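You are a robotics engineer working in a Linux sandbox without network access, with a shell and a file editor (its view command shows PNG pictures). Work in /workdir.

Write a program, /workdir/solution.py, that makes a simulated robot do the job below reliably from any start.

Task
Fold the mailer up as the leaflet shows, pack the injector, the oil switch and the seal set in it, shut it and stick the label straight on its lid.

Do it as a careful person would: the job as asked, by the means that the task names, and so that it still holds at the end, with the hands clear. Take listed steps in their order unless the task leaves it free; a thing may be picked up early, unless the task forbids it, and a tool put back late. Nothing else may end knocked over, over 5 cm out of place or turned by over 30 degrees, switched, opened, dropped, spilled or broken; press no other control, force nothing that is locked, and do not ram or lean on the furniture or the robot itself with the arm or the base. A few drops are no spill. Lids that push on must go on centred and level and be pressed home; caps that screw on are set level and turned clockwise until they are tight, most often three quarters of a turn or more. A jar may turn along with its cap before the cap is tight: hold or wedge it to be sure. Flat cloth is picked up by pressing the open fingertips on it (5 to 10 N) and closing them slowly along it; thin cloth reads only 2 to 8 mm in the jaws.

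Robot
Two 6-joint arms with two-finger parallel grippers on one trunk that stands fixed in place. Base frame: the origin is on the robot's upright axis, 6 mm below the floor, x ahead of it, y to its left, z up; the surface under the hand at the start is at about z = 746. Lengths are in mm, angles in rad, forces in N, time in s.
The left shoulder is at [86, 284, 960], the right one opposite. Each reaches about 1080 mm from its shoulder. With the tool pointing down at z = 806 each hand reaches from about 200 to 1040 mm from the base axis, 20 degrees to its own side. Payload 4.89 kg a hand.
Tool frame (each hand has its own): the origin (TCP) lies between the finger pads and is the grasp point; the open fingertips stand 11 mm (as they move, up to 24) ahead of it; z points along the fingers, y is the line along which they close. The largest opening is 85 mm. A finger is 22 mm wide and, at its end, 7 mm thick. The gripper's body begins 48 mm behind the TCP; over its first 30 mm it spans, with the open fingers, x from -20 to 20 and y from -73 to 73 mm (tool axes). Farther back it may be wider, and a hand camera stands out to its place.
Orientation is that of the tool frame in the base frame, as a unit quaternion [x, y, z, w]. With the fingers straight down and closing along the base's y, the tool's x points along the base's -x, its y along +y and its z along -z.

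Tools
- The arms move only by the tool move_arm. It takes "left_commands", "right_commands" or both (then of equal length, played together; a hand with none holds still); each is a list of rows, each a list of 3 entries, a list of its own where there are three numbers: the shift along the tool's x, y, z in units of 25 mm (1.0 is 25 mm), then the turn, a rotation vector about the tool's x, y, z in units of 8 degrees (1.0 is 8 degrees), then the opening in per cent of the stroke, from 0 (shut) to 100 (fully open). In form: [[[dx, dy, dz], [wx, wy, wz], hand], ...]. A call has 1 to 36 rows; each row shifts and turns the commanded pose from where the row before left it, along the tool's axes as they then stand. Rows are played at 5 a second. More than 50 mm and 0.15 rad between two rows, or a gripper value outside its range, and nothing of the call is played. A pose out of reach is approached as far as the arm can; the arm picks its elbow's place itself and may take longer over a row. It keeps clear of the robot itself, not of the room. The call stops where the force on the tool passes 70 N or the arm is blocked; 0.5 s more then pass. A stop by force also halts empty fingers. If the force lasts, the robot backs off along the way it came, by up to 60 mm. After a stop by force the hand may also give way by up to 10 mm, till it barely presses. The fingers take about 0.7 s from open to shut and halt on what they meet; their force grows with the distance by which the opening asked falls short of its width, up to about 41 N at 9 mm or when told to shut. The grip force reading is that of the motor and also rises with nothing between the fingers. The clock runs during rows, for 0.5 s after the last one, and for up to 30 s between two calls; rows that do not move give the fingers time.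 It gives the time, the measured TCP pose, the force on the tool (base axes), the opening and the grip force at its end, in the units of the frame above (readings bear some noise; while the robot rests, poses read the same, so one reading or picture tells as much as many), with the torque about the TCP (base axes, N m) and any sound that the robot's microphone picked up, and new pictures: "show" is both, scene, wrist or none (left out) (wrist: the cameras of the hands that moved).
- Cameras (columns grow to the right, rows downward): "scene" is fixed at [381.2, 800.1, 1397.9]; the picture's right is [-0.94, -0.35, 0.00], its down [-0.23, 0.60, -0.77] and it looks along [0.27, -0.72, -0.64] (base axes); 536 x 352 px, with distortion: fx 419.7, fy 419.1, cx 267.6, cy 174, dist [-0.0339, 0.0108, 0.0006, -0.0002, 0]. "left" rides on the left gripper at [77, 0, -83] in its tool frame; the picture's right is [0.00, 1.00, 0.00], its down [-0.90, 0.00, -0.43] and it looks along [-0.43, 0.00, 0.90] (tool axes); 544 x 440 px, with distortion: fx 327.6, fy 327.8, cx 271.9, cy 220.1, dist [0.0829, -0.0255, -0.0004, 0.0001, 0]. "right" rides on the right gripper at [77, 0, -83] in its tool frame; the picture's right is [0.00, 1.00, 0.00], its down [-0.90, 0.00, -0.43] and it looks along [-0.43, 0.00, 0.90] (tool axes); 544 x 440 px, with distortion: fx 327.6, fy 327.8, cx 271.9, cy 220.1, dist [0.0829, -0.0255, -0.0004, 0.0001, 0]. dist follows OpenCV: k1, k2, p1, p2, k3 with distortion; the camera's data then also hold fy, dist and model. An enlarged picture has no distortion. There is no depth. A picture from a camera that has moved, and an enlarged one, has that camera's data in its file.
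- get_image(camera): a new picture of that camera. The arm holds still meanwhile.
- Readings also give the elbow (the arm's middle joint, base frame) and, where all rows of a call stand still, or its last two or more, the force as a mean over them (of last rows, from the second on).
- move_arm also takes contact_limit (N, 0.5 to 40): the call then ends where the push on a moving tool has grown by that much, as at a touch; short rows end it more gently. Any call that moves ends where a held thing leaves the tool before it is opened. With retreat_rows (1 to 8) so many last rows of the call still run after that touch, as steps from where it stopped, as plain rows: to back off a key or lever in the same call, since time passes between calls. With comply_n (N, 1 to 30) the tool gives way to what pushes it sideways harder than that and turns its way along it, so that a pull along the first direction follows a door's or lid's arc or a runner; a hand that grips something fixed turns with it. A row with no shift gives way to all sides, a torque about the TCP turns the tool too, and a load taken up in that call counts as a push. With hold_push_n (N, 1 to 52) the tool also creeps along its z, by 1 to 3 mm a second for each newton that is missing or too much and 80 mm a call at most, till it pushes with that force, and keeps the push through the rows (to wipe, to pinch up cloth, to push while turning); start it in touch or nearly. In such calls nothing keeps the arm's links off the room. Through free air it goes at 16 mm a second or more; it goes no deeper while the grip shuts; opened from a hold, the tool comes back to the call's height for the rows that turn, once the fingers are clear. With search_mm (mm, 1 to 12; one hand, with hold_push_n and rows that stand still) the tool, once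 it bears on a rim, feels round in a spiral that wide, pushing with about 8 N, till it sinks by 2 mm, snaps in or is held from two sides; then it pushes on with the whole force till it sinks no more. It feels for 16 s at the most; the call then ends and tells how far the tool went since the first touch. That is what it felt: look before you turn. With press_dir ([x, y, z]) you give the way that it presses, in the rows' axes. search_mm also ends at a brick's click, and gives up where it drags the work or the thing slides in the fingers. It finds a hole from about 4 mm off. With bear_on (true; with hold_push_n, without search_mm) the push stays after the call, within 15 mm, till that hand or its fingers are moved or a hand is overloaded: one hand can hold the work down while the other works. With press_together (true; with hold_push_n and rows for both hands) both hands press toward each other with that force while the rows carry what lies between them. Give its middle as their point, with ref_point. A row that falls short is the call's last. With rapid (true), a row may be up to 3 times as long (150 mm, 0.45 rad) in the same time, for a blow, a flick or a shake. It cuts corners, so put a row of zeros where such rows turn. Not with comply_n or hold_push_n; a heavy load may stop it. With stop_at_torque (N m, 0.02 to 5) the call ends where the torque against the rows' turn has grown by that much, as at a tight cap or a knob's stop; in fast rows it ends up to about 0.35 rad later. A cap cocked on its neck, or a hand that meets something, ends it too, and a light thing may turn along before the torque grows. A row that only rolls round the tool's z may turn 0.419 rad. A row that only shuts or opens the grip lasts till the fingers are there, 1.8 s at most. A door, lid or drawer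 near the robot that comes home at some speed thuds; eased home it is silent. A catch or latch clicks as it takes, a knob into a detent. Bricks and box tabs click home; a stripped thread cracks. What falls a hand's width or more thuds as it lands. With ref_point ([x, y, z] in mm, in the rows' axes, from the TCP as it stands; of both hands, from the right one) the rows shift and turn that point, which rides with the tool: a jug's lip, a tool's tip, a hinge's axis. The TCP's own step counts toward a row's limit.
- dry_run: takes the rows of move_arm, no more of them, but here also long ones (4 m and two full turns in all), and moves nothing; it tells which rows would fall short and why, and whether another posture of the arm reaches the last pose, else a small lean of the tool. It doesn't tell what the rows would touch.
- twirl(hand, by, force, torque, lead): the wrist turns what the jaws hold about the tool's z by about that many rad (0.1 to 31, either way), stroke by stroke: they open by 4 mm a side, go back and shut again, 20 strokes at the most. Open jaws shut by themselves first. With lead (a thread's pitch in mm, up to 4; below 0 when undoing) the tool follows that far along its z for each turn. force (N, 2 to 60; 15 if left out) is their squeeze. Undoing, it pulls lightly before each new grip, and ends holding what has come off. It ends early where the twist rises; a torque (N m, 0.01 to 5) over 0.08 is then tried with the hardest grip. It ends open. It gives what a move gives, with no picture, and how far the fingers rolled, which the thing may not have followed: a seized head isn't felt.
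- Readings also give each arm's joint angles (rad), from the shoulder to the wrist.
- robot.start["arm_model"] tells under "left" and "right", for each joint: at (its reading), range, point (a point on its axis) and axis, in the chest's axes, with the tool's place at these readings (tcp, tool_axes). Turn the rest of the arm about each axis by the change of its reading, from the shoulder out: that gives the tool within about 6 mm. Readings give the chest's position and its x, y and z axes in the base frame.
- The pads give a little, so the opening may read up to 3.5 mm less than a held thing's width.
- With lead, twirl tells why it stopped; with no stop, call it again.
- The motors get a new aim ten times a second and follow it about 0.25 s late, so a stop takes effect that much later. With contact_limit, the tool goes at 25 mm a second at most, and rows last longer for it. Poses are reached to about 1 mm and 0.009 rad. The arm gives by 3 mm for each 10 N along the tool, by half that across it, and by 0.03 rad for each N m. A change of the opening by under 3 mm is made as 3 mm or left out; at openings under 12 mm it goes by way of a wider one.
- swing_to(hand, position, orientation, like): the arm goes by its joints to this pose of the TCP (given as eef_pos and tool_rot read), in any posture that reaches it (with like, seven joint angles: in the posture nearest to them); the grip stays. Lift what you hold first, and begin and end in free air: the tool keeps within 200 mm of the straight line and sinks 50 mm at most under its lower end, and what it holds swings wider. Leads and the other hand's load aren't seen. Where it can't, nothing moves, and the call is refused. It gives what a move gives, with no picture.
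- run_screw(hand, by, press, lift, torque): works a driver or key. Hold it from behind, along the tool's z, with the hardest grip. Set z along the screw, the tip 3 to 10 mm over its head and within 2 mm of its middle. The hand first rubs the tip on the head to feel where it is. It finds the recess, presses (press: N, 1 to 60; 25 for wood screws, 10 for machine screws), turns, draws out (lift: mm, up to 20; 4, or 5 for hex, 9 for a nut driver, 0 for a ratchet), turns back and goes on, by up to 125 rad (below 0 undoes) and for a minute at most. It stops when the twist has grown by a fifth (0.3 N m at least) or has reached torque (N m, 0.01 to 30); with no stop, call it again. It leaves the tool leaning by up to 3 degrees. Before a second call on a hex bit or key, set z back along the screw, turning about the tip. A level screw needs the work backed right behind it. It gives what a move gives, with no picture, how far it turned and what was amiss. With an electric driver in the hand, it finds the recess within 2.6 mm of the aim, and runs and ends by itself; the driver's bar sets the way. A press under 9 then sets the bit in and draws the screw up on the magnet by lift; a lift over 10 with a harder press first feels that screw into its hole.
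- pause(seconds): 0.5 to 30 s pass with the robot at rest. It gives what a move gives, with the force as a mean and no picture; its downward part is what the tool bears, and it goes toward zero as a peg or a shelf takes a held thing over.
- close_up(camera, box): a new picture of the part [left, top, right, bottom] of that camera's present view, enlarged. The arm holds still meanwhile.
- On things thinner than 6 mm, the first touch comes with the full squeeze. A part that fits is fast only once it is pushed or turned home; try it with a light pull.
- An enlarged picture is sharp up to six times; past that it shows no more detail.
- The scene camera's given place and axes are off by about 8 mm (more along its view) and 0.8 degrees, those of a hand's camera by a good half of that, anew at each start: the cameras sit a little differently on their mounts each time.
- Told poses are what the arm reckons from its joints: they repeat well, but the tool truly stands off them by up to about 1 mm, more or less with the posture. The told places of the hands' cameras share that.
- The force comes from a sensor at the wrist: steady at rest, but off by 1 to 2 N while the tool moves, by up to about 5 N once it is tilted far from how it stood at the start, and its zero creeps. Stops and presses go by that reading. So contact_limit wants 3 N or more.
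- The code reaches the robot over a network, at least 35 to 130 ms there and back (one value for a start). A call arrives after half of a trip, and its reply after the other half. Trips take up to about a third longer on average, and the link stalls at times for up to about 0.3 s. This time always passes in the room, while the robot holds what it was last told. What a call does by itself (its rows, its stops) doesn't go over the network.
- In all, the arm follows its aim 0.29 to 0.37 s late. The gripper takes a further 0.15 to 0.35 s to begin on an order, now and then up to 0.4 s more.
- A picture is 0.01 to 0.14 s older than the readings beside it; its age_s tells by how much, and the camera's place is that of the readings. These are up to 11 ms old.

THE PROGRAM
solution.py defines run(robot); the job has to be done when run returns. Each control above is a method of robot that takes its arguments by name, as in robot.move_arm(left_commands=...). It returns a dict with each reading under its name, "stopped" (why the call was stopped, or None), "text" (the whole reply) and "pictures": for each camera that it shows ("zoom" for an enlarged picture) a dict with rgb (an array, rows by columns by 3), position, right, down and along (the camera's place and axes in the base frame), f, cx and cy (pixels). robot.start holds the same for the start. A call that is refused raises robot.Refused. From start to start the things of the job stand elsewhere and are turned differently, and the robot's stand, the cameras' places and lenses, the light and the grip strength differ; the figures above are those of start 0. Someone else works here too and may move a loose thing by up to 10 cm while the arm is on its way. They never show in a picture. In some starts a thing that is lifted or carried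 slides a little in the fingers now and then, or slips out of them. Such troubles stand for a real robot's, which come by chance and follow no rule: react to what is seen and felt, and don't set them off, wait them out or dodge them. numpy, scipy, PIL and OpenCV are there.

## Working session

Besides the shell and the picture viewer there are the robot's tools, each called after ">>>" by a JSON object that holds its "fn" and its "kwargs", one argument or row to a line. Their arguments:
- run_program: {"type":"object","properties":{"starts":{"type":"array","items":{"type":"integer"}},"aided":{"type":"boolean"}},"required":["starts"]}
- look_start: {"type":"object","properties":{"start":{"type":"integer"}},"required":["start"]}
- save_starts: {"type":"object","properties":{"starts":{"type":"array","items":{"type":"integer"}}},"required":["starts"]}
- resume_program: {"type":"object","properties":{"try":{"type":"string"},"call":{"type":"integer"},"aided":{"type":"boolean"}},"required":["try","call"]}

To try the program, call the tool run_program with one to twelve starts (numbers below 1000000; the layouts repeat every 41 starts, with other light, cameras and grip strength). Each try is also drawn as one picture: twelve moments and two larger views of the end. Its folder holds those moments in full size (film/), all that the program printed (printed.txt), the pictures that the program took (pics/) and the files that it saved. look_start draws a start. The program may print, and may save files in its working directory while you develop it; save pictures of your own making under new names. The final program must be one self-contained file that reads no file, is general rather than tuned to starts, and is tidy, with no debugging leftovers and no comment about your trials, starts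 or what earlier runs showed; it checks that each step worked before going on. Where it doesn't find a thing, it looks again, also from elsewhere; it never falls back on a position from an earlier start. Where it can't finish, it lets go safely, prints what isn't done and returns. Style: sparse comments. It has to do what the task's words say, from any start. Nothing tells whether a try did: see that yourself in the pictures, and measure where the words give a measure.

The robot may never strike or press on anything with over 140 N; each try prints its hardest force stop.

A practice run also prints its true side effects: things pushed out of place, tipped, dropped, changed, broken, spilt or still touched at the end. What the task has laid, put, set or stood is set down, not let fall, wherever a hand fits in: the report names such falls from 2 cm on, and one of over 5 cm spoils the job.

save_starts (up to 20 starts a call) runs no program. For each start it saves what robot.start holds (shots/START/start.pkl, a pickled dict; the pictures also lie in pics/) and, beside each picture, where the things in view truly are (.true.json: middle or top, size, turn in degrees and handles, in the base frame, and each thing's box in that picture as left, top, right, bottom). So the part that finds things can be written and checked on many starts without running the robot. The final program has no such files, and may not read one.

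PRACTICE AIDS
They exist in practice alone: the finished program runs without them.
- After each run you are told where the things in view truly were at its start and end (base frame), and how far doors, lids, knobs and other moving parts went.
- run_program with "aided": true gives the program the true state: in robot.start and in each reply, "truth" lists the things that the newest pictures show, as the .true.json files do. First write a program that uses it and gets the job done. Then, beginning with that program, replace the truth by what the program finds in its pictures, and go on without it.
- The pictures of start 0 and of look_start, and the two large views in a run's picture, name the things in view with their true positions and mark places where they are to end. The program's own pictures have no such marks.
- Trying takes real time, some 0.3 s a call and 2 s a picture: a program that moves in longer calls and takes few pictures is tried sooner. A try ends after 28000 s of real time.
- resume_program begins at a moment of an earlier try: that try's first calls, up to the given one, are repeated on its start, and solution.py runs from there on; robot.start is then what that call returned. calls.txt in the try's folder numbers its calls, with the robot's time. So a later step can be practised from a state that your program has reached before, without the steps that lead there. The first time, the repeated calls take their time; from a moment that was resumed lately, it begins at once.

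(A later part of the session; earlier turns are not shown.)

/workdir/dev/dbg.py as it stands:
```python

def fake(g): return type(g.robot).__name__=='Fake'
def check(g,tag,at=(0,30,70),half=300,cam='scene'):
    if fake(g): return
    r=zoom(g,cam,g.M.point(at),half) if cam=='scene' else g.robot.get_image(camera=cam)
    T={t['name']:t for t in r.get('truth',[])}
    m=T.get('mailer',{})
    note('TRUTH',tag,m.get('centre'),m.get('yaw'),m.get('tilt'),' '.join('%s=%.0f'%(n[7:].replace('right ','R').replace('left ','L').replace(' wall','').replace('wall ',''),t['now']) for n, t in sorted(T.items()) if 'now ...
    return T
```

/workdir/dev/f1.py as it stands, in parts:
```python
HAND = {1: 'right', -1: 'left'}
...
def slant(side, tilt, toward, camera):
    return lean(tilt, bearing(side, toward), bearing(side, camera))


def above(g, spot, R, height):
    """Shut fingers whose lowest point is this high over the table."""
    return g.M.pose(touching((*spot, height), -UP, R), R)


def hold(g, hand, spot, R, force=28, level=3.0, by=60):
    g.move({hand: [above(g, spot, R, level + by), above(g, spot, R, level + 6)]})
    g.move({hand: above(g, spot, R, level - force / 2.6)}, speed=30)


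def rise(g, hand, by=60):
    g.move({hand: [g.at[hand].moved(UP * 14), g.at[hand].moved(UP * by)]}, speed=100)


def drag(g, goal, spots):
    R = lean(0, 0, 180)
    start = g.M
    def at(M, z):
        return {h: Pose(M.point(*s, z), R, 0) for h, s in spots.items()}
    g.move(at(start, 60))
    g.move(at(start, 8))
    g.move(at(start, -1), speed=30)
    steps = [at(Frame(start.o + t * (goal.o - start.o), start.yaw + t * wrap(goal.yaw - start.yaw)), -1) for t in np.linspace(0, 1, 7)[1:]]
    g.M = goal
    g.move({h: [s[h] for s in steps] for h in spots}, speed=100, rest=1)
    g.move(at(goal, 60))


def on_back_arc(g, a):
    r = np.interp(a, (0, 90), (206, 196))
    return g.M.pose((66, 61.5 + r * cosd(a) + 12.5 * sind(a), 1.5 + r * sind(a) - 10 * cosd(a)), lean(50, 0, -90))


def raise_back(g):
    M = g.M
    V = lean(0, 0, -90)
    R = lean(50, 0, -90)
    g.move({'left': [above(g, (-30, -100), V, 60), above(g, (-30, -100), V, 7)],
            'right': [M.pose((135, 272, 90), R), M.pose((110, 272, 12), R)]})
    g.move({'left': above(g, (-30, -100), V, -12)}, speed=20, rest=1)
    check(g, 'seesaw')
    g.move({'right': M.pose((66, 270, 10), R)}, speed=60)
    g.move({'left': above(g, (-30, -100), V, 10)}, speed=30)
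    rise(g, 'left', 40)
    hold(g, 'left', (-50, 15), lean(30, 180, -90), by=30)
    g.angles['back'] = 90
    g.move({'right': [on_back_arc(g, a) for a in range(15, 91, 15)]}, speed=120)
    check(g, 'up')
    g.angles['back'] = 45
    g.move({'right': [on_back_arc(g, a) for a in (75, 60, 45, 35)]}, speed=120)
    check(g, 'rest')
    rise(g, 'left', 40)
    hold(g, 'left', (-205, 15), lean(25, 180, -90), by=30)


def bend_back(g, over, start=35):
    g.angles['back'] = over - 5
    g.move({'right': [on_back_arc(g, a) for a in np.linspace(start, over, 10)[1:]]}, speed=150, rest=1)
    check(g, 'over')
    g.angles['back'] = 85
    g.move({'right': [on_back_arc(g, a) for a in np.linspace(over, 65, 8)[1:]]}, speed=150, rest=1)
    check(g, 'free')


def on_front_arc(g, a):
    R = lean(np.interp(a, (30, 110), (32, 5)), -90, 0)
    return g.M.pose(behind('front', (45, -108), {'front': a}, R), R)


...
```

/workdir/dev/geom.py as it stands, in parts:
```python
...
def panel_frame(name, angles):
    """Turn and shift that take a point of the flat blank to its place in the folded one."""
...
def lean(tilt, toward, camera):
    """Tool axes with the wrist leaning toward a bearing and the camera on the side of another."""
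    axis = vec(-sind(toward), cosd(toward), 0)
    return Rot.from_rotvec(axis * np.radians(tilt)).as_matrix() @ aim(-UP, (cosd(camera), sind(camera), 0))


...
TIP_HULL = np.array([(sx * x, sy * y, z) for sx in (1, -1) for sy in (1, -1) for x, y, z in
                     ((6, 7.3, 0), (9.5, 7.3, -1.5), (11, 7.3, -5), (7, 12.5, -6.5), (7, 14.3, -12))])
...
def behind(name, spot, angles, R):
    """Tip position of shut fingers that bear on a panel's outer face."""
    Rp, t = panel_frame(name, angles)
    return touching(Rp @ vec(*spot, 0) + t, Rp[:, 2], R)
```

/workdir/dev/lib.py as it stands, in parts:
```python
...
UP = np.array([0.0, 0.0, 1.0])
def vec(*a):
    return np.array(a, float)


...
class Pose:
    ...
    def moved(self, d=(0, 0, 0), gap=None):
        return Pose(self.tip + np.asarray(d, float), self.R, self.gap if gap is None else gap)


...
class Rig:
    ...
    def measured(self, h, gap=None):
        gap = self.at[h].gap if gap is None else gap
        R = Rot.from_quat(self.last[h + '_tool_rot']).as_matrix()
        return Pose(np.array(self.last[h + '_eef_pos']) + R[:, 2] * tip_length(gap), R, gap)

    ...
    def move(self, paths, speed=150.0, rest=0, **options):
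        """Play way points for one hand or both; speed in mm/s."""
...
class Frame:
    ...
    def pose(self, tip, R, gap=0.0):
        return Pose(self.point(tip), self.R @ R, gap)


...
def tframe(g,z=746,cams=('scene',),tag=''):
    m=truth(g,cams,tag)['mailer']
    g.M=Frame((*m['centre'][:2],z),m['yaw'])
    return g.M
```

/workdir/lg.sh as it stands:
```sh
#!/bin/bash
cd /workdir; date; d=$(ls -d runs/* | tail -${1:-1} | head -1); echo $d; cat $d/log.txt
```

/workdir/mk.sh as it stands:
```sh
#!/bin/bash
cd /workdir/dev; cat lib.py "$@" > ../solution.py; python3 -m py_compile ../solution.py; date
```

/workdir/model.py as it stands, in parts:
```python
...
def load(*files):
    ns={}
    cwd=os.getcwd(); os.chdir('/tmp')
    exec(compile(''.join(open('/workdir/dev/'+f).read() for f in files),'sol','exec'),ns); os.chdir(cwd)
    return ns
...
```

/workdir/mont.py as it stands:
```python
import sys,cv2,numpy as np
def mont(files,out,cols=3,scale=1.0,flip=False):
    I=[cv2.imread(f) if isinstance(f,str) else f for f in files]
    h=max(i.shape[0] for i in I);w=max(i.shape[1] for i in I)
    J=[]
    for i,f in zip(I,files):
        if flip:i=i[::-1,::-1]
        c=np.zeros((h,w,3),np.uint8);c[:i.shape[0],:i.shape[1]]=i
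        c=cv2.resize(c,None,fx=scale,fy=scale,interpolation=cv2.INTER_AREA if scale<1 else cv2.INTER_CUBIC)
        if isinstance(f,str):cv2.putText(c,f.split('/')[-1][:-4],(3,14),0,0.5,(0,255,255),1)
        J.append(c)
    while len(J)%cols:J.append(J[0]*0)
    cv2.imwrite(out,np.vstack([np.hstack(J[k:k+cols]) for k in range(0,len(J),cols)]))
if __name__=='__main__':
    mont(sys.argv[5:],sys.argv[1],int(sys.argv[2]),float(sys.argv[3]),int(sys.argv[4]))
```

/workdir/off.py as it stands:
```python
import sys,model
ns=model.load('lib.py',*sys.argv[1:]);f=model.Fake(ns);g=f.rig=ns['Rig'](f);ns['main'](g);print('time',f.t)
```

>>> {"fn": "resume_program", "kwargs": {
  "try": "016_start0",
  "call": 35,
  "aided": true
}}

```text
start 0: the program ran to its end; ended at 218 s after 51 calls; force stops 0; side effects: sk mailer is still touched; picture: runs/017_start0/film.png
truly, at the start (base frame, mm): mailer middle [641.0, 50.0, 747.0], turned -84.0 degrees; injector middle [866.0, 302.0, 757.0], turned -101.0 degrees; mailer inside top [645.0, 50.0, 749.0], turned -84.0 degrees; oil switch middle [706.0, 466.0, 762.0], turned 77.0 degrees; seal set middle [565.0, 402.0, 757.0], turned -169.0 degrees; label middle [681.0, -267.0, 821.0], turned -83.0 degrees; mailer right inner wall middle [662.0, -151.0, 747.0], turned to 0.0 degrees (shut 90.0, open 0.0); mailer right wall top middle [659.0, -117.0, 747.0], turned to 0.0 degrees (shut 90.0, open 0.0); label feeder middle [717.0, -262.0, 783.0], turned -83.0 degrees; mailer right outer wall middle [655.0, -84.0, 747.0], turned to 0.0 degrees (shut 90.0, open 0.0); mailer right front ear middle [564.0, -87.0, 747.0], turned to -0.0 degrees (shut 90.0, open 0.0); mailer right back ear middle [745.0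, -68.0, 747.0], turned to 0.0 degrees (shut 90.0, open 0.0); mailer front wall middle [550.0, 40.0, 747.0], turned to 0.0 degrees (shut 90.0, open 0.0); mailer right lid wing middle [836.0, -45.0, 747.0], turned to 0.0 degrees (shut 90.0, open 0.0); mailer back wall middle [733.0, 59.0, 747.0], turned to -0.0 degrees (shut 90.0, open 0.0); mailer left inner wall middle [620.0, 250.0, 747.0], turned to 0.0 degrees (shut 90.0, open 0.0)
truly, at the end (base frame, mm): mailer middle [497.0, 72.0, 747.0], turned -85.0 degrees; injector middle [866.0, 302.0, 757.0], turned -101.0 degrees; mailer inside top [501.0, 72.0, 749.0], turned -85.0 degrees; oil switch middle [706.0, 466.0, 762.0], turned 77.0 degrees; seal set middle [565.0, 402.0, 757.0], turned -169.0 degrees; label middle [681.0, -267.0, 821.0], turned -83.0 degrees; mailer front wall middle [430.0, 66.0, 777.0], turned to 80.4 degrees (shut 90.0, open 0.0); mailer back wall middle [573.0, 78.0, 774.0], turned to 60.0 degrees (shut 90.0, open 0.0); mailer left outer wall middle [486.0, 205.0, 748.0], turned to 0.0 degrees (shut 90.0, open 0.0); mailer right front ear middle [440.0, -61.0, 776.0], turned to -1.3 degrees (shut 90.0, open 0.0); mailer left back ear middle [562.0, 205.0, 773.0], turned to 0.0 degrees (shut 90.0, open 0.0); mailer left front ear middle [420.0, 193.0, 776.0], turned to -1.3 degrees (shut 90.0, open 0.0); mailer left wall top middle [483.0, 239.0, 748.0], turned to -0.2 degrees (shut 90.0, open 0.0); mailer lid middle [615.0, 81.0, 854.0], turned to 3.4 degrees (shut 90.0, open 0.0); mailer left lid wing middle [607.0, 196.0, 855.0], turned to -1.3 degrees (shut 90.0, open 0.0); mailer right outer wall middle [508.0, -62.0, 748.0], turned to 0.0 degrees (shut 90.0, open 0.0)
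truly, parts that move: mailer right inner wall turns from 90 (shut) to 0 (open) degrees: 0 at the start, 0 to 0 on the way, 0 at the end; mailer right wall top turns from 90 (shut) to 0 (open) degrees: 0 at the start, 0 to 0.1 on the way, 0.1 at the end; mailer right outer wall turns from 90 (shut) to 0 (open) degrees: 0 at the start, 0 to 0 on the way, 0 at the end; mailer right front ear turns from 90 (shut) to 0 (open) degrees: -0 at the start, -2.2 to 0.2 on the way, -1.3 at the end; mailer right back ear turns from 90 (shut) to 0 (open) degrees: 0 at the start, 0 to 0 on the way, 0 at the end; mailer front wall turns from 90 (shut) to 0 (open) degrees: 0 at the start, -2.7 to 135.6 on the way, 80.4 at the end; mailer right lid wing turns from 90 (shut) to 0 (open) degrees: 0 at the start, 0 to 0.6 on the way, 0.6 at the end; mailer back wall turns from 90 (shut) to 0 (open) degrees: -0 at the start, -0.7 to 75.8 on the way, 60 at the end
```

```bash
cd /workdir && ./lg.sh | cut -c1-100
```

```text
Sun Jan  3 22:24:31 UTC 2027
runs/017_start0
ANG start 69.4
t=62.4 | r 45.5,-55.7,37.2 e 0.5,-1.0,-0.4 0.3d F -0.7,-3.1,-0.4 g 0.0
t=64.3 | r 45.4,-95.3,24.1 e 0.4,-0.2,-0.8 0.3d F 0.1,0.8,-0.2 g 0.0
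ANG (115, 0) 69.4
t=66.3 | r 45.2,-55.4,37.4 e 0.2,-0.7,-0.1 0.6d F -0.3,-2.1,-0.8 g 0.0
t=68.2 | r 44.5,-95.1,24.3 e -0.5,-0.1,-0.6 0.2d F 0.3,1.1,0.1 g 0.0
ANG (115, 0) 69.4
t=70.2 | r 45.4,-55.6,37.8 e 0.4,-0.9,0.3 0.4d F -0.8,-3.0,-1.0 g 0.0
t=72.2 | r 45.1,-95.3,25.0 e 0.1,-0.3,0.1 0.2d F 0.1,0.3,-0.2 g 0.0
ANG (115, 0) 69.4
t=74.2 | r 45.4,-55.5,37.2 e 0.4,-0.8,-0.3 0.6d F -0.8,-3.1,-0.6 g 0.0
ANG held 112.1
t=81.8 | r 45.5,-95.5,24.2 e 0.5,-0.4,-0.7 0.3d F 0.1,0.7,-0.3 g 0.0
ANG (115, 5) 69.4
t=84.0 | r 45.4,-55.5,37.8 e 0.4,-0.8,0.2 0.1d F -0.2,-2.0,-1.0 g 0.0
ANG held 112.0
t=106.6 | r 45.2,-95.0,24.6 e 0.2,0.0,-0.3 0.1d F -0.3,0.8,-0.2 g 0.0
ANG (115, 20) 69.4
t=108.7 | r 45.1,-42.8,34.9 e 0.1,-1.3,-0.7 0.5d F 0.2,-3.2,0.2 g 0.0
t=110.6 | r 44.9,-95.3,24.6 e -0.1,-0.3,-0.3 0.2d F 0.3,0.7,0.3 g 0.0
ANG (130, 0) 70.1
t=112.6 | r 45.4,-42.8,34.8 e 0.4,-1.3,-0.8 0.4d F -0.5,-3.3,0.0 g 0.0
t=114.5 | r 45.3,-95.7,24.1 e 0.3,-0.6,-0.8 0.2d F 0.2,0.7,-0.5 g 0.0
ANG (130, 0) 70.5
t=116.6 | r 45.3,-42.9,35.0 e 0.3,-1.4,-0.6 0.5d F 0.3,-3.6,0.3 g 0.0
ANG held 126.9
t=124.2 | r 44.9,-95.0,24.3 e -0.1,0.0,-0.6 0.3d F 0.6,0.6,-0.3 g 0.0
ANG (130, 5) 71.6
t=126.3 | r 45.4,-42.8,35.3 e 0.4,-1.2,-0.3 0.5d F -0.2,-3.2,-0.2 g 0.0
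ANG held 127.2
t=148.9 | r 45.3,-95.1,24.6 e 0.3,-0.1,-0.3 0.2d F 0.7,0.8,-0.3 g 0.0
ANG (130, 20) 72.0
t=151.0 | r 45.3,-37.0,31.3 e 0.3,-2.3,-0.1 0.7d F -0.9,-5.9,1.6 g 0.0
t=152.9 | r 44.9,-95.3,24.4 e -0.1,-0.3,-0.5 0.2d F 0.6,0.9,-0.4 g 0.0
ANG (140, 0) 74.3
t=154.9 | r 45.0,-36.9,31.0 e -0.0,-2.2,-0.4 0.8d F 0.2,-6.0,2.2 g 0.0
ANG held 135.5
t=162.6 | r 44.8,-95.5,24.5 e -0.2,-0.5,-0.4 0.3d F 0.3,0.6,-0.2 g 0.0
ANG (140, 5) 79.8
t=164.6 | r 44.9,-36.7,31.2 e -0.1,-2.0,-0.2 0.6d F 0.6,-5.8,1.8 g 0.0
ANG held 135.4
t=187.2 | r 45.3,-95.7,23.7 e 0.3,-0.6,-1.2 0.3d F 0.6,0.2,-0.2 g 0.0
ANG (140, 20) 80.4
ANG later 80.4
```

```bash
cd /workdir
python3 - <<'E'
s=open('dev/f1.py').read()
s=s.replace("range(15, 91, 15)]}","(15, 30, 45, 60, 75)]}").replace("g.angles['back'] = 90","g.angles['back'] = 75").replace("(75, 60, 45, 35)","(60, 45, 28)").replace("g.angles['back'] = 45","g.angles['back'] = 35")
i=s.index("def bend_back");j=s.index("def on_front_arc")
s=s[:i]+'''def on_back_wall(g, a, spot=(0, 108)):
    R = lean(np.interp(a, (70, 135), (42, 5)), 70, -20)
    return g.M.pose(behind('back', spot, {'back': a}, R), R)


def bend_back(g, over, start=28):
    g.angles['back'] = 128
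    g.move({'right': [on_back_arc(g, a) for a in np.linspace(start, 130, 8)[1:]]}, speed=150)
    R = lean(20, 20, -50)
    g.move({'right': [g.M.pose(behind('lid', (50, 205), {'back': 127}, R), R), on_back_wall(g, 128)]}, speed=100)
    g.angles['back'] = over
    g.move({'right': on_back_wall(g, over)}, speed=40, rest=22)
    check(g, 'over',cam='right')
    g.angles['back'] = 85
    g.move({'right': [on_back_wall(g, a) for a in np.linspace(over, 70, 6)[1:]]}, speed=60)
    check(g, 'free',cam='right')


'''+s[j:]
s+='''

def on_ear(g, side, end, e):
    """end: 1 for the back ear, -1 for the front one."""
    wall = 'back' if end > 0 else 'front'
    R = slant(side, 35 if end > 0 else 28, end * np.interp(e, (0, 140), (48, -12)), -90)
    return g.M.pose(behind((wall + ' ear', side), (side * 140, end * 82), {wall: 87, (wall + ' ear', side): e}, R), R)


def fold_ear(g, side, end, over):
    hand = HAND[side]
    name = ('back ear' if end > 0 else 'front ear', side)
    first = on_ear(g, side, end, -20)
    g.move({hand: [first.moved(-first.R[:, 2] * 75), first]})
    g.angles[name] = over
    g.move({hand: [on_ear(g, side, end, e) for e in np.linspace(0, over, 9)]}, speed=70, rest=20)
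    check(g, 'ear held', cam=hand)
    g.angles[name] = 85
    g.move({hand: [on_ear(g, side, end, e) for e in np.linspace(over, 55, 6)[1:]]}, speed=70)
    g.move({hand: g.at[hand].moved(-g.at[hand].R[:, 2] * 75)})
    check(g, 'ear', cam=hand)


def on_flap(g, side, outer, curl):
    """The inner finger bears on the side flap, and the outer one backs the wall once the flap curls over."""
    R = slant(side, np.interp(outer + curl, (30, 100, 200, 260), (35, 14, 14, 0)), np.interp(outer, (20, 90), (-25, 0)), -90)
    Rp, t = panel_frame(('inner', side), {('outer', side): outer, ('top', side): curl / 2, ('inner', side): curl / 2})
    out = R[:, 1] * np.sign(R[0, 1] * side)
    hull = np.vstack([TIP_HULL, TIP_HULL * (1, 0, 1)]) @ R.T
    depth = (hull[hull @ out < 0.1] @ Rp[:, 2]).max()
    corner = Rp @ vec(side * 213, np.interp(outer, (20, 90), (-47, -30)), -depth) + t
    gap = np.interp(curl, (10, 60), (0, 1)) * max(0.0, (105.5 - side * corner[0]) / abs(out[0]))
    return g.M.pose(corner + out * gap / 2, R, gap)


def roll_side(g, side):
    hand = HAND[side]
    M = g.M
    R = slant(side, 35, -25, -90)
    g.move({hand: [M.pose((side * 260, -62, 60), R), M.pose((side * 255, -60, -38), R)]})
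    g.move({hand: M.pose((side * 227, -50, -38), R)}, speed=60)
    def go(steps, **k):
        o, c = steps[-1]
        g.angles.update({('outer', side): o, ('top', side): c / 2, ('inner', side): c / 2})
        g.move({hand: [on_flap(g, side, o, c) for o, c in steps]}, **k)
        check(g, str(steps[-1]), cam=hand)
    go([(o, min(o, 10)) for o in range(0, 91, 15)], speed=80)
    go([(90, c) for c in (30, 50, 70, 90)], speed=50)
    go([(90, c) for c in (105, 120, 135)], speed=40)
    go([(90, c) for c in (150, 165)], speed=40)
    go([(90, 180)], speed=40, rest=2)
    g.move({hand: g.at[hand].moved(gap=0)}, rest=4)
    check(g, 'squeezed', cam=hand)
    g.move({hand: g.at[hand].moved(gap=30)}, rest=2)
    rise(g, hand, 80)
    check(g, 'left', cam=hand)
'''
open('dev/f1.py','w').write(s)
E
cat > dev/e4.py <<'E'

def main(g):
    g.angles={'front':80,'back':60}
    M=g.M=Frame((497,72,746),-85.4)
    if fake(g): g.move({'left':above(g,(-50,12),lean(35,-160,-90),3),'right':on_front_arc(g,60)}); print('---')
    rise(g,'right',100)
    rise(g, 'left', 40)
    hold(g, 'left', (-205, 15), lean(25, 180, -90), by=30)
    R=lean(50,0,-90)
    g.move({'right':[M.pose((200,-60,170),lean(15,-60,-30)),M.pose((200,200,150),R),on_back_arc(g,45)]})
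    bend_back(g,146,45)
    g.move({'right':[M.pose((0,150,120),lean(42,70,-20)),M.pose((180,150,120),lean(35,48,-90))]})
    rise(g,'left',40)
    hold(g,'left',(-50,-10),lean(30,180,-90),by=30)
    fold_ear(g,1,1,142)
    fold_ear(g,1,-1,142)
    if not fake(g): tframe(g,cams=('right','scene'))
E
cat > dev/e5.py <<'E'
def main2(g):
    g.robot.edge=470
    roll_side(g,1)
m1=main
def main(g): m1(g);main2(g)
E
python3 off.py geom.py f1.py dbg.py e4.py e5.py | sed -n '/---/,$p'; tail -2 runs/017_start0/calls.txt
```

```text
---
fold_ear:6<main:13 (32) r LINK/wing+ -8@4; r PALM/wing+ -2@6; r SBOX/wing+ -2@10
fold_ear:9<main:13 (6) r SBOX/wing+ -2@0; r PALM/wing+ -2@4; r LINK/wing+ -6@5
fold_ear:10<main:13 (3) r LINK/wing+ -8@0
roll_side:5<main2:2 (3) r TABLE -10@1
go:3<roll_side:11 (15) r KNUCKLE/inner+ -8@1; r TABLE -1@0
go:3<roll_side:15 (3) r KNUCKLE/front ear+ 3@0; r KNUCKLE/outer+ 3@0; r KNUCKLE/top+ 2@0; r KNUCKLE/inner+ 2@0
roll_side:16<main2:2 (5) r KNUCKLE/front ear+ -2@0; r KNUCKLE/outer+ -2@0; r KNUCKLE/top+ -3@0; r KNUCKLE/inner+ -3@0
time 78.0
85 217.9 s pause
86 218.0 s get_image
```

```bash
cd /workdir && python3 - <<'E'
s=open('dev/f1.py').read()
s=s.replace("slant(side, 35 if end > 0 else 28, end * np.interp(e, (0, 140), (48, -12)), -90)","slant(side, 45 if end > 0 else 30, end * np.interp(e, (0, 70, 140), (20 if end > 0 else 45, -5, -18)), -90)")
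s=s.replace("(35, 14, 14, 0)","(45, 14, 14, 0)").replace("slant(side, 35, -25, -90)","slant(side, 45, -25, -90)").replace("-60, -38)","-60, -26)").replace("227, -50, -38)","224, -50, -26)").replace("side * 213","side * 211")
open('dev/f1.py','w').write(s)
E
python3 off.py geom.py f1.py dbg.py e4.py e5.py | sed -n '/---/,$p'
```

```text
---
roll_side:5<main2:2 (3) r TABLE -6@2
go:3<roll_side:11 (14) r KNUCKLE/inner+ -3@0; r TABLE 0@0
go:3<roll_side:15 (3) r KNUCKLE/front ear+ 4@0; r KNUCKLE/outer+ 3@0; r KNUCKLE/top+ 3@0; r KNUCKLE/inner+ 3@0
roll_side:16<main2:2 (5) r KNUCKLE/front ear+ -1@0; r KNUCKLE/outer+ -1@0; r KNUCKLE/top+ -1@0; r KNUCKLE/inner+ -1@0
time 78.2
```

```bash
cd /workdir && python3 - <<'E'
s=open('dev/e4.py').read()
s=s.replace("    rise(g,'right',100)\n","""    g.move({'right':[on_front_arc(g,a) for a in np.linspace(60,148,7)]},speed=80,rest=22)
    check(g,'held',cam='right')
    g.move({'right':[on_front_arc(g,a) for a in np.linspace(148,60,7)]},speed=80)
    check(g,'free',cam='right')
    rise(g,'right',100)
""")
open('dev/e4.py','w').write(s)
E
./mk.sh geom.py f1.py dbg.py e4.py
```

```text
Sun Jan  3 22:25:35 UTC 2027
```

>>> {"fn": "resume_program", "kwargs": {
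  "try": "016_start0",
  "call": 35,
  "aided": true
}}

```text
start 0: the program ran to its end; ended at 131 s after 33 calls; force stops 0; side effects: sk mailer is still touched; picture: runs/018_start0/film.png
truly, at the start (base frame, mm): mailer middle [641.0, 50.0, 747.0], turned -84.0 degrees; injector middle [866.0, 302.0, 757.0], turned -101.0 degrees; mailer inside top [645.0, 50.0, 749.0], turned -84.0 degrees; oil switch middle [706.0, 466.0, 762.0], turned 77.0 degrees; seal set middle [565.0, 402.0, 757.0], turned -169.0 degrees; label middle [681.0, -267.0, 821.0], turned -83.0 degrees; mailer right inner wall middle [662.0, -151.0, 747.0], turned to 0.0 degrees (shut 90.0, open 0.0); mailer right wall top middle [659.0, -117.0, 747.0], turned to 0.0 degrees (shut 90.0, open 0.0); label feeder middle [717.0, -262.0, 783.0], turned -83.0 degrees; mailer right outer wall middle [655.0, -84.0, 747.0], turned to 0.0 degrees (shut 90.0, open 0.0); mailer right front ear middle [564.0, -87.0, 747.0], turned to -0.0 degrees (shut 90.0, open 0.0); mailer right back ear middle [745.0, -68.0, 747.0], turned to 0.0 degrees (shut 90.0, open 0.0); mailer front wall middle [550.0, 40.0, 747.0], turned to 0.0 degrees (shut 90.0, open 0.0); mailer right lid wing middle [836.0, -45.0, 747.0], turned to 0.0 degrees (shut 90.0, open 0.0); mailer back wall middle [733.0, 59.0, 747.0], turned to -0.0 degrees (shut 90.0, open 0.0); mailer left inner wall middle [620.0, 250.0, 747.0], turned to 0.0 degrees (shut 90.0, open 0.0)
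truly, at the end (base frame, mm): mailer middle [495.0, 72.0, 747.0], turned -86.0 degrees; injector middle [866.0, 302.0, 757.0], turned -101.0 degrees; mailer inside top [499.0, 72.0, 749.0], turned -86.0 degrees; oil switch middle [706.0, 466.0, 762.0], turned 77.0 degrees; seal set middle [565.0, 402.0, 757.0], turned -169.0 degrees; label middle [681.0, -267.0, 821.0], turned -83.0 degrees; mailer front wall middle [428.0, 67.0, 777.0], turned to 78.0 degrees (shut 90.0, open 0.0); mailer left outer wall middle [485.0, 206.0, 748.0], turned to 0.0 degrees (shut 90.0, open 0.0); mailer left front ear middle [418.0, 194.0, 776.0], turned to -0.6 degrees (shut 90.0, open 0.0); mailer back wall middle [564.0, 77.0, 777.0], turned to 76.2 degrees (shut 90.0, open 0.0); mailer right front ear middle [462.0, -36.0, 782.0], turned to 78.0 degrees (shut 90.0, open 0.0); mailer right wall top middle [507.0, -96.0, 748.0], turned to 0.1 degrees (shut 90.0, open 0.0); mailer left back ear middle [554.0, 204.0, 776.0], turned to -0.7 degrees (shut 90.0, open 0.0); mailer right inner wall middle [510.0, -129.0, 748.0], turned to -0.0 degrees (shut 90.0, open 0.0); mailer left wall top middle [483.0, 239.0, 748.0], turned to -0.3 degrees (shut 90.0, open 0.0); mailer right outer wall middle [505.0, -62.0, 748.0], turned to 0.0 degrees (shut 90.0, open 0.0)
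truly, parts that move: mailer right inner wall turns from 90 (shut) to 0 (open) degrees: 0 at the start, 0 to 0 on the way, -0 at the end; mailer right wall top turns from 90 (shut) to 0 (open) degrees: 0 at the start, 0 to 0.1 on the way, 0.1 at the end; mailer right outer wall turns from 90 (shut) to 0 (open) degrees: 0 at the start, 0 to 0.1 on the way, 0 at the end; mailer right front ear turns from 90 (shut) to 0 (open) degrees: -0 at the start, -13.1 to 136.5 on the way, 78 at the end; mailer right back ear turns from 90 (shut) to 0 (open) degrees: 0 at the start, -6.8 to 142.1 on the way, 81.4 at the end; mailer front wall turns from 90 (shut) to 0 (open) degrees: 0 at the start, 0 to 141.1 on the way, 78 at the end; mailer right lid wing turns from 90 (shut) to 0 (open) degrees: 0 at the start, 0 to 0.5 on the way, 0.5 at the end; mailer back wall turns from 90 (shut) to 0 (open) degrees: -0 at the start, -0 to 139.2 on the way, 76.2 at the end
```

```bash
cd /workdir && ./lg.sh | cut -c1-170; cat > hm.sh <<'E'
#!/bin/bash
cd /workdir; python3 mont.py /tmp/a.png ${1:-4} ${2:-0.6} 0 $(ls $(ls -d runs/* | tail -1)/pics/*.png | tail -${3:-12})
E
chmod +x hm.sh; ./hm.sh 5 0.55 10
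```

```text
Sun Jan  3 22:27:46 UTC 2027
runs/018_start0
t=66.8 | r 45.1,-33.7,27.6 e 0.1,-3.3,1.0 0.8d F 0.7,-9.0,4.9 g 0.0
TRUTH held [497.0, 72.0, 747.0] -86.0 0 back=60 front=141 Lfront ear=-13 lid=3 Rfront ear=-13
t=69.0 | r 45.0,-95.0,24.5 e 0.0,0.0,-0.4 0.3d F 0.3,0.5,-0.4 g 0.0
TRUTH free [497.0, 72.0, 747.0] -86.0 0 back=60 front=82 Lfront ear=-1 Llid wing=-1 lid=3 Rfront ear=-1
t=71.1 | r 45.0,-95.2,125.1 e 0.0,-0.2,0.2 0.3d F 0.2,0.8,-0.5 g 0.0
t=72.4 | l -35.0,23.7,37.4 e 1.2,-2.5,-7.8 0.8d F 0.9,3.3,-0.9 g 0.0
t=74.5 | l -197.6,12.2,5.3 e 0.5,-2.8,-6.7 0.8d F 0.7,2.4,-1.2 g 0.0
t=75.9 | l -197.2,12.4,2.6 e 0.9,-2.6,7.3 0.4d F 1.7,-7.5,39.6 g 0.0
t=81.7 | r 66.3,212.6,136.0 e 0.3,0.1,-0.5 0.2d F 0.3,1.7,1.4 g 0.0
t=85.2 | r 66.2,-54.6,158.3 e 0.2,0.3,0.2 0.2d F -0.2,2.9,1.3 g 0.0
t=88.5 | r -4.3,44.4,36.2 e -0.1,0.2,-0.1 0.5d F 1.3,2.1,2.1 g 0.0
t=94.0 | r -4.2,34.8,29.5 e -0.8,1.6,1.8 0.3d F -2.6,6.4,3.6 g 0.0
TRUTH over [495.0, 72.0, 747.0] -86.0 0 back=139 front=82 Lback ear=-7 Lfront ear=-1 Llid wing=-1 lid=4 Rback ear=-7
t=96.7 | r -5.1,84.5,29.6 e 0.2,-0.9,-0.5 0.2d F -0.5,-0.7,1.2 g 0.0
TRUTH free [495.0, 72.0, 748.0] -86.0 0 back=79 Lback ear=-1 Lfront ear=-1 Llid wing=-1 lid=3 Rback ear=-1
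t=100.3 | r 180.2,150.0,119.0 e 0.2,0.0,-1.0 0.2d F -0.3,0.3,0.5 g 0.0
t=101.6 | l -197.4,12.5,28.7 e 0.8,-2.5,-6.6 0.9d F 1.3,1.7,-0.6 g 0.0
t=103.7 | l -42.6,-12.8,5.1 e 0.6,-2.8,-7.6 0.8d F 0.9,1.4,-1.5 g 0.0
t=105.0 | l -42.5,-12.7,2.6 e 0.7,-2.7,6.7 0.6d F 0.5,-6.4,38.4 g 0.0
t=106.9 | r 125.4,87.1,19.2 e -0.3,-0.1,-1.3 0.2d F -0.1,1.2,1.5 g 0.0
t=114.0 | r 73.2,28.3,14.8 e 0.3,-0.2,0.0 0.3d F 0.9,1.7,1.5 g 0.0
TRUTH ear held [495.0, 72.0, 747.0] -86.0 0 back=76 front=82 Lback ear=-1 Lfront ear=-1 Rback ear=142 Rfront ear=-1
t=116.1 | r 128.7,39.8,14.4 e 0.3,0.0,-1.3 0.3d F -0.0,1.2,0.7 g 0.0
t=117.4 | r 181.6,40.2,68.0 e 0.1,0.1,-0.8 0.1d F 0.1,1.5,0.9 g 0.0
TRUTH ear [495.0, 72.0, 747.0] -86.0 0 back=76 front=82 Lback ear=-1 Lfront ear=-1 Rback ear=81
t=120.0 | r 127.4,-86.8,16.6 e 0.3,-0.3,0.1 0.1d F 0.4,1.0,0.2 g 0.0
t=127.3 | r 75.4,-27.9,14.7 e 0.6,-0.0,-0.6 0.3d F 0.8,1.5,0.6 g 0.0
TRUTH ear held [495.0, 72.0, 747.0] -86.0 0 back=76 front=78 Lback ear=-1 Lfront ear=-1 Rback ear=81 Rfront ear=136
t=129.7 | r 130.9,-38.8,13.7 e 0.3,0.0,0.1 0.4d F 0.1,1.3,1.0 g 0.0
t=131.0 | r 168.6,-42.7,78.6 e 0.6,-0.2,-0.0 0.3d F -0.1,1.8,0.2 g 0.0
TRUTH ear [495.0, 72.0, 747.0] -86.0 0 back=76 front=78 Lback ear=-1 Lfront ear=-1 Rfront ear=78
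TRUTH  [495.0, 72.0, 747.0] -86.0 0 {'front wall': 78.0, 'left front ear': -0.6, 'back wall': 76.2, 'right front ear': 78.0, 'left back ear': -0.7}
```

View /tmp/a.png

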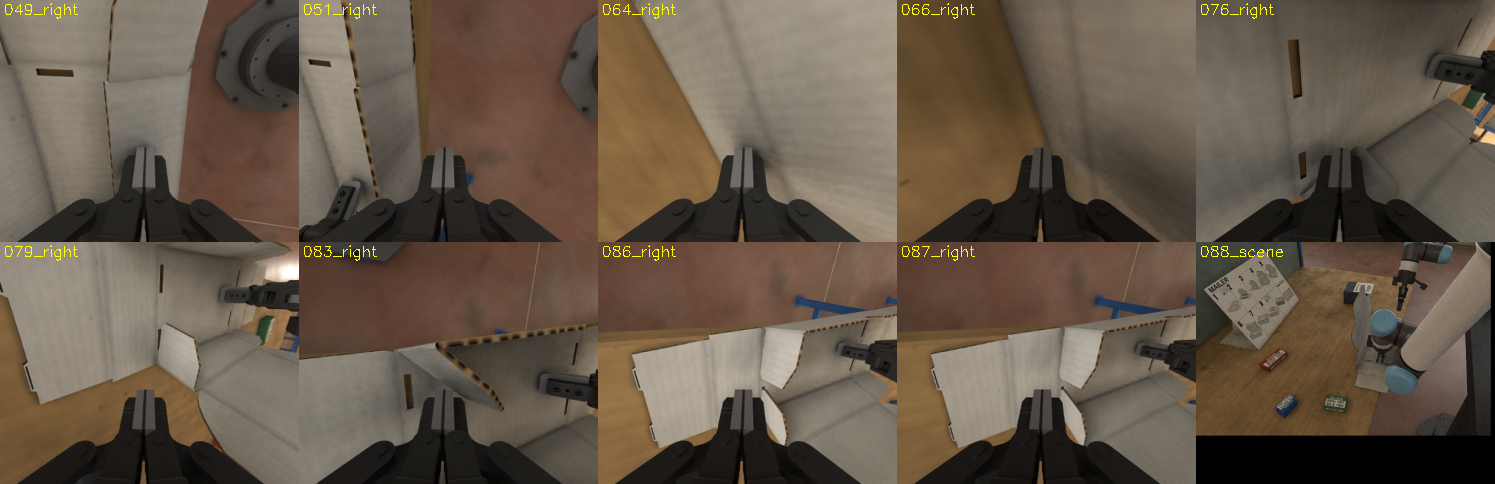

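```bash
cd /workdir && sed -i 's/at(start, -1)/at(start, -4)/; s/start.yaw)), -1)/start.yaw)), -4)/' dev/f1.py && cat >> dev/dbg.py <<'E'
def sync(g):
    """After a resume: lift both hands a little and take the measured poses as commanded."""
    if fake(g): return
    g.move({h:g.at[h].moved(UP*25) for h in g.at},rest=2)
    for h in g.at: g.at[h]=g.measured(h)
E
cat > dev/e5.py <<'E'
def main(g):
    g.angles={'front':78,'back':76,('front ear',1):80,('back ear',1):80}
    M=g.M=Frame((495,72,746),-86)
    sync(g)
    rise(g,'left',90)
    drag(g,Frame((468,70,746),-90),{'left':(-200,10),'right':(200,10)})
    if not fake(g): tframe(g,cams=('right','scene'))
    rise(g,'left',50)
    hold(g,'left',(-50,12),lean(30,-170,-90),by=90)
    roll_side(g,1)
    check(g,'end')
E
python3 off.py geom.py f1.py dbg.py e5.py; ./mk.sh geom.py f1.py dbg.py e5.py; tail -1 runs/018_start0/calls.txt
```

```text
roll_side:4<main:9 (9) r JOINT2 3@5
roll_side:5<main:9 (3) r JOINT2 7@0
go:3<roll_side:11 (14) r KNUCKLE/inner+ -3@0; r JOINT2 9@3
go:3<roll_side:14 (2) r KNUCKLE/front ear+ 3@1
go:3<roll_side:15 (3) r KNUCKLE/front ear+ 1@0; r KNUCKLE/outer+ 3@0; r KNUCKLE/top+ 3@0; r KNUCKLE/inner+ 3@0
roll_side:16<main:9 (5) r KNUCKLE/front ear+ -3@0; r KNUCKLE/outer+ -1@0; r KNUCKLE/top+ -1@0; r KNUCKLE/inner+ -1@0
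time 32.4
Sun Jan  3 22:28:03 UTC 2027
68 131.4 s get_image
```

>>> {"fn": "resume_program", "kwargs": {
  "try": "018_start0",
  "call": 68,
  "aided": true
}}

```text
start 0: the program ran to its end; ended at 173 s after 32 calls; force stops 0; side effects: sk mailer is still touched; picture: runs/019_start0/film.png
truly, at the start (base frame, mm): mailer middle [641.0, 50.0, 747.0], turned -84.0 degrees; injector middle [866.0, 302.0, 757.0], turned -101.0 degrees; mailer inside top [645.0, 50.0, 749.0], turned -84.0 degrees; oil switch middle [706.0, 466.0, 762.0], turned 77.0 degrees; seal set middle [565.0, 402.0, 757.0], turned -169.0 degrees; label middle [681.0, -267.0, 821.0], turned -83.0 degrees; mailer right inner wall middle [662.0, -151.0, 747.0], turned to 0.0 degrees (shut 90.0, open 0.0); mailer right wall top middle [659.0, -117.0, 747.0], turned to 0.0 degrees (shut 90.0, open 0.0); label feeder middle [717.0, -262.0, 783.0], turned -83.0 degrees; mailer right outer wall middle [655.0, -84.0, 747.0], turned to 0.0 degrees (shut 90.0, open 0.0); mailer right front ear middle [564.0, -87.0, 747.0], turned to -0.0 degrees (shut 90.0, open 0.0); mailer right back ear middle [745.0, -68.0, 747.0], turned to 0.0 degrees (shut 90.0, open 0.0); mailer front wall middle [550.0, 40.0, 747.0], turned to 0.0 degrees (shut 90.0, open 0.0); mailer right lid wing middle [836.0, -45.0, 747.0], turned to 0.0 degrees (shut 90.0, open 0.0); mailer back wall middle [733.0, 59.0, 747.0], turned to -0.0 degrees (shut 90.0, open 0.0); mailer left inner wall middle [620.0, 250.0, 747.0], turned to 0.0 degrees (shut 90.0, open 0.0)
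truly, at the end (base frame, mm): mailer middle [479.0, 63.0, 747.0], turned -88.0 degrees; injector middle [866.0, 302.0, 757.0], turned -101.0 degrees; mailer inside top [483.0, 63.0, 749.0], turned -88.0 degrees; oil switch middle [706.0, 466.0, 762.0], turned 77.0 degrees; seal set middle [565.0, 402.0, 757.0], turned -169.0 degrees; label middle [681.0, -267.0, 821.0], turned -83.0 degrees; mailer right inner wall middle [484.0, -57.0, 818.0], turned to 65.3 degrees (shut 90.0, open 0.0); mailer left outer wall middle [474.0, 197.0, 748.0], turned to 0.8 degrees (shut 90.0, open 0.0); mailer back wall middle [546.0, 65.0, 778.0], turned to 78.8 degrees (shut 90.0, open 0.0); mailer left back ear middle [541.0, 193.0, 776.0], turned to -0.7 degrees (shut 90.0, open 0.0); mailer right front ear middle [443.0, -44.0, 781.0], turned to 78.1 degrees (shut 90.0, open 0.0); mailer right wall top middle [485.0, -80.0, 798.0], turned to 29.0 degrees (shut 90.0, open 0.0); mailer front wall middle [412.0, 60.0, 777.0], turned to 79.3 degrees (shut 90.0, open 0.0); mailer left wall top middle [472.0, 230.0, 748.0], turned to -0.0 degrees (shut 90.0, open 0.0); mailer right outer wall middle [484.0, -60.0, 771.0], turned to 49.9 degrees (shut 90.0, open 0.0); mailer right back ear middle [524.0, -40.0, 781.0], turned to 81.4 degrees (shut 90.0, open 0.0)
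truly, parts that move: mailer right inner wall turns from 90 (shut) to 0 (open) degrees: 0 at the start, 0 to 112.9 on the way, 65.3 at the end; mailer right wall top turns from 90 (shut) to 0 (open) degrees: 0 at the start, -0.1 to 58.7 on the way, 29 at the end; mailer right outer wall turns from 90 (shut) to 0 (open) degrees: 0 at the start, 0 to 91.1 on the way, 49.9 at the end; mailer right front ear turns from 90 (shut) to 0 (open) degrees: -0 at the start, -13.1 to 136.5 on the way, 78.1 at the end; mailer right back ear turns from 90 (shut) to 0 (open) degrees: 0 at the start, -6.8 to 142.1 on the way, 81.4 at the end; mailer front wall turns from 90 (shut) to 0 (open) degrees: 0 at the start, 0 to 141.1 on the way, 79.3 at the end; mailer right lid wing turns from 90 (shut) to 0 (open) degrees: 0 at the start, 0 to 0.5 on the way, 0.5 at the end; mailer back wall turns from 90 (shut) to 0 (open) degrees: -0 at the start, -0 to 139.2 on the way, 78.8 at the end
```

```bash
cd /workdir && ./lg.sh | cut -c1-190 | tail -n +5; ./hm.sh 4 0.65 8
```

```text
t=137.2 | l -199.6,10.5,59.1 e 0.4,0.5,-0.9 0.4d F 0.7,1.0,-0.6 g 0.0 | r 199.2,9.9,60.1 e -0.8,-0.1,0.1 0.3d F -0.4,-0.6,0.2 g 0.0
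t=138.3 | l -199.4,10.1,7.1 e 0.6,0.1,-0.9 0.3d F 0.0,0.0,-0.5 g 0.0 | r 199.2,10.2,7.6 e -0.8,0.2,-0.4 0.3d F -0.2,0.0,0.4 g 0.0
t=139.4 | l -199.6,10.0,1.9 e 0.4,0.0,5.9 0.2d F 0.1,-3.0,18.9 g 0.0 | r 198.8,10.3,2.6 e -1.2,0.3,6.6 0.4d F 1.2,-3.3,17.9 g 0.0
t=141.6 | l -200.1,13.6,2.1 e -0.1,3.6,6.1 0.5d F -0.7,7.0,17.0 g 0.0 | r 198.5,14.2,2.7 e -1.5,4.2,6.7 0.7d F -0.7,7.2,14.6 g 0.0
t=142.9 | l -200.1,9.5,59.0 e -0.1,-0.5,-1.0 0.3d F 0.2,0.8,-0.4 g 0.0 | r 199.8,10.0,59.5 e -0.2,-0.0,-0.5 0.2d F -0.3,-0.1,0.0 g 0.0
TRUTH  [475.0, 70.0, 747.0] -89.0 0 {'left back ear': -0.7, 'right front ear': 77.9, 'right back ear': 81.3, 'left lid wing': -1.3, 'left front ear': -0.6}
t=144.4 | l -200.0,6.4,109.4 e -0.1,-0.1,-0.6 0.3d F -0.2,0.8,-0.2 g 0.0
t=146.9 | l -42.8,16.4,12.6 e 0.4,0.7,-0.5 0.2d F 0.3,1.5,-0.6 g 0.0
t=148.3 | l -43.0,16.2,3.8 e 0.3,0.5,7.5 0.7d F 3.1,-0.8,20.0 g 0.0
t=150.8 | r 254.7,-60.1,-26.9 e -0.3,-0.1,-0.9 0.2d F 0.6,1.4,1.0 g 0.0
t=152.1 | r 223.6,-50.1,-26.4 e -0.4,-0.1,-0.4 0.2d F 1.7,1.6,0.2 g 0.0
t=155.6 | r 106.3,-30.5,111.3 e 0.5,-0.5,0.8 0.2d F 1.0,0.4,0.7 g 0.0
TRUTH (90, 10) [478.0, 71.0, 747.0] -87.0 0 back=75 front=76 Lback ear=-1 Lfront ear=-1 Rfront ear=89 Rinner=6 Router=88 Rtop=7
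t=158.0 | r 81.6,-30.4,65.0 e -0.4,-0.4,2.0 0.4d F 0.5,-0.4,4.5 g 46.7
TRUTH (90, 90) [478.0, 71.0, 747.0] -87.0 0 back=75 front=76 Lback ear=-1 Lfront ear=-1 Rback ear=100 Rfront ear=98 Rinner=25 Router=91 Rtop=59
t=160.6 | r 85.1,-29.2,40.3 e -1.5,0.8,5.0 1.4d F 0.0,0.3,3.4 g 39.6 stopped in row 6 (right hand): the held thing left the tool; the commanded pose is now the measured one
t=162.4 | r 86.4,-29.8,36.6 e -0.1,0.2,1.3 0.2d F 0.7,-0.2,6.1 g 40.0
TRUTH (90, 135) [478.0, 71.0, 747.0] -87.0 0 back=75 front=77 Lback ear=-1 Lfront ear=-1 Rback ear=90 Rfront ear=90 Rinner=97 Router=89 Rtop=35
t=164.3 | r 90.2,-29.1,32.4 e -4.9,0.9,7.4 0.6d F -9.5,-0.9,19.4 g 34.7
TRUTH (90, 165) [478.0, 69.0, 747.0] -87.0 0 back=76 front=77 Lback ear=-1 Lfront ear=-1 Rback ear=89 Rfront ear=89 Rinner=110 Router=89 Rtop=31
t=166.3 | r 95.1,-28.7,31.0 e -5.1,1.3,8.4 1.1d F -11.2,-1.2,21.0 g 32.0
TRUTH (90, 180) [479.0, 65.0, 747.0] -87.0 0 back=77 front=78 Lback ear=-1 Lfront ear=-1 Rback ear=89 Rfront ear=89 Rinner=112 Router=89 Rtop=33
t=168.2 | r 96.3,-28.6,29.7 e -3.9,1.4,7.1 0.6d F -6.2,-0.4,18.0 g 29.7
TRUTH squeezed [480.0, 65.0, 748.0] -88.0 0 back=78 front=78 Lback ear=-1 Lfront ear=-1 Rback ear=89 Rfront ear=89 Rinner=113 Router=89 Rtop=36
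t=170.6 | r 98.0,-29.2,24.8 e -2.2,0.8,2.2 0.4d F -4.6,2.2,5.3 g 30.4
t=172.4 | r 99.7,-29.5,102.2 e -0.5,0.5,-0.4 0.3d F 0.4,-0.1,-0.4 g 29.7
TRUTH left [479.0, 63.0, 747.0] -88.0 0 back=79 front=79 Lback ear=-1 Lfront ear=-1 Louter=1 Rfront ear=78 Rinner=65 Router=50 Rtop=29
TRUTH end [479.0, 63.0, 747.0] -88.0 0 back=79 front=79 Lback ear=-1 Louter=1 Rback ear=81 Rfront ear=78 Rinner=65 Router=50 Rtop=29
```

View /tmp/a.png

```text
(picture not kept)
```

```bash
cd /workdir
python3 - <<'E'
import json,pickle,cv2,numpy as np
from mont import mont
S={}
for s in range(26):
    for t in json.load(open(f'shots/{s}/pics/000_scene.true.json'))['things']:
        if 'size' in t: S.setdefault(t['name'],set()).add(tuple(t['size']))
print(S)
mont([cv2.resize(pickle.load(open(f'shots/{s}/start.pkl','rb'))['pictures']['left' if s%2 else 'right']['rgb'][::-1,::-1,::-1],None,fx=.45,fy=.45,interpolation=3) for s in range(24)],'/tmp/a.png',6)
E
```

```text
{'mailer': {(206.0, 123.0, 3.0)}, 'injector': {(105.0, 46.0, 22.0)}, 'mailer inside': {(162.0, 96.0)}, 'oil switch': {(60.0, 36.0, 32.0)}, 'seal set': {(70.0, 45.0, 22.0)}, 'label': {(110.0, 92.0, 0.0)}, 'label feeder': {(120.0, 118.0, 75.0)}}
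```

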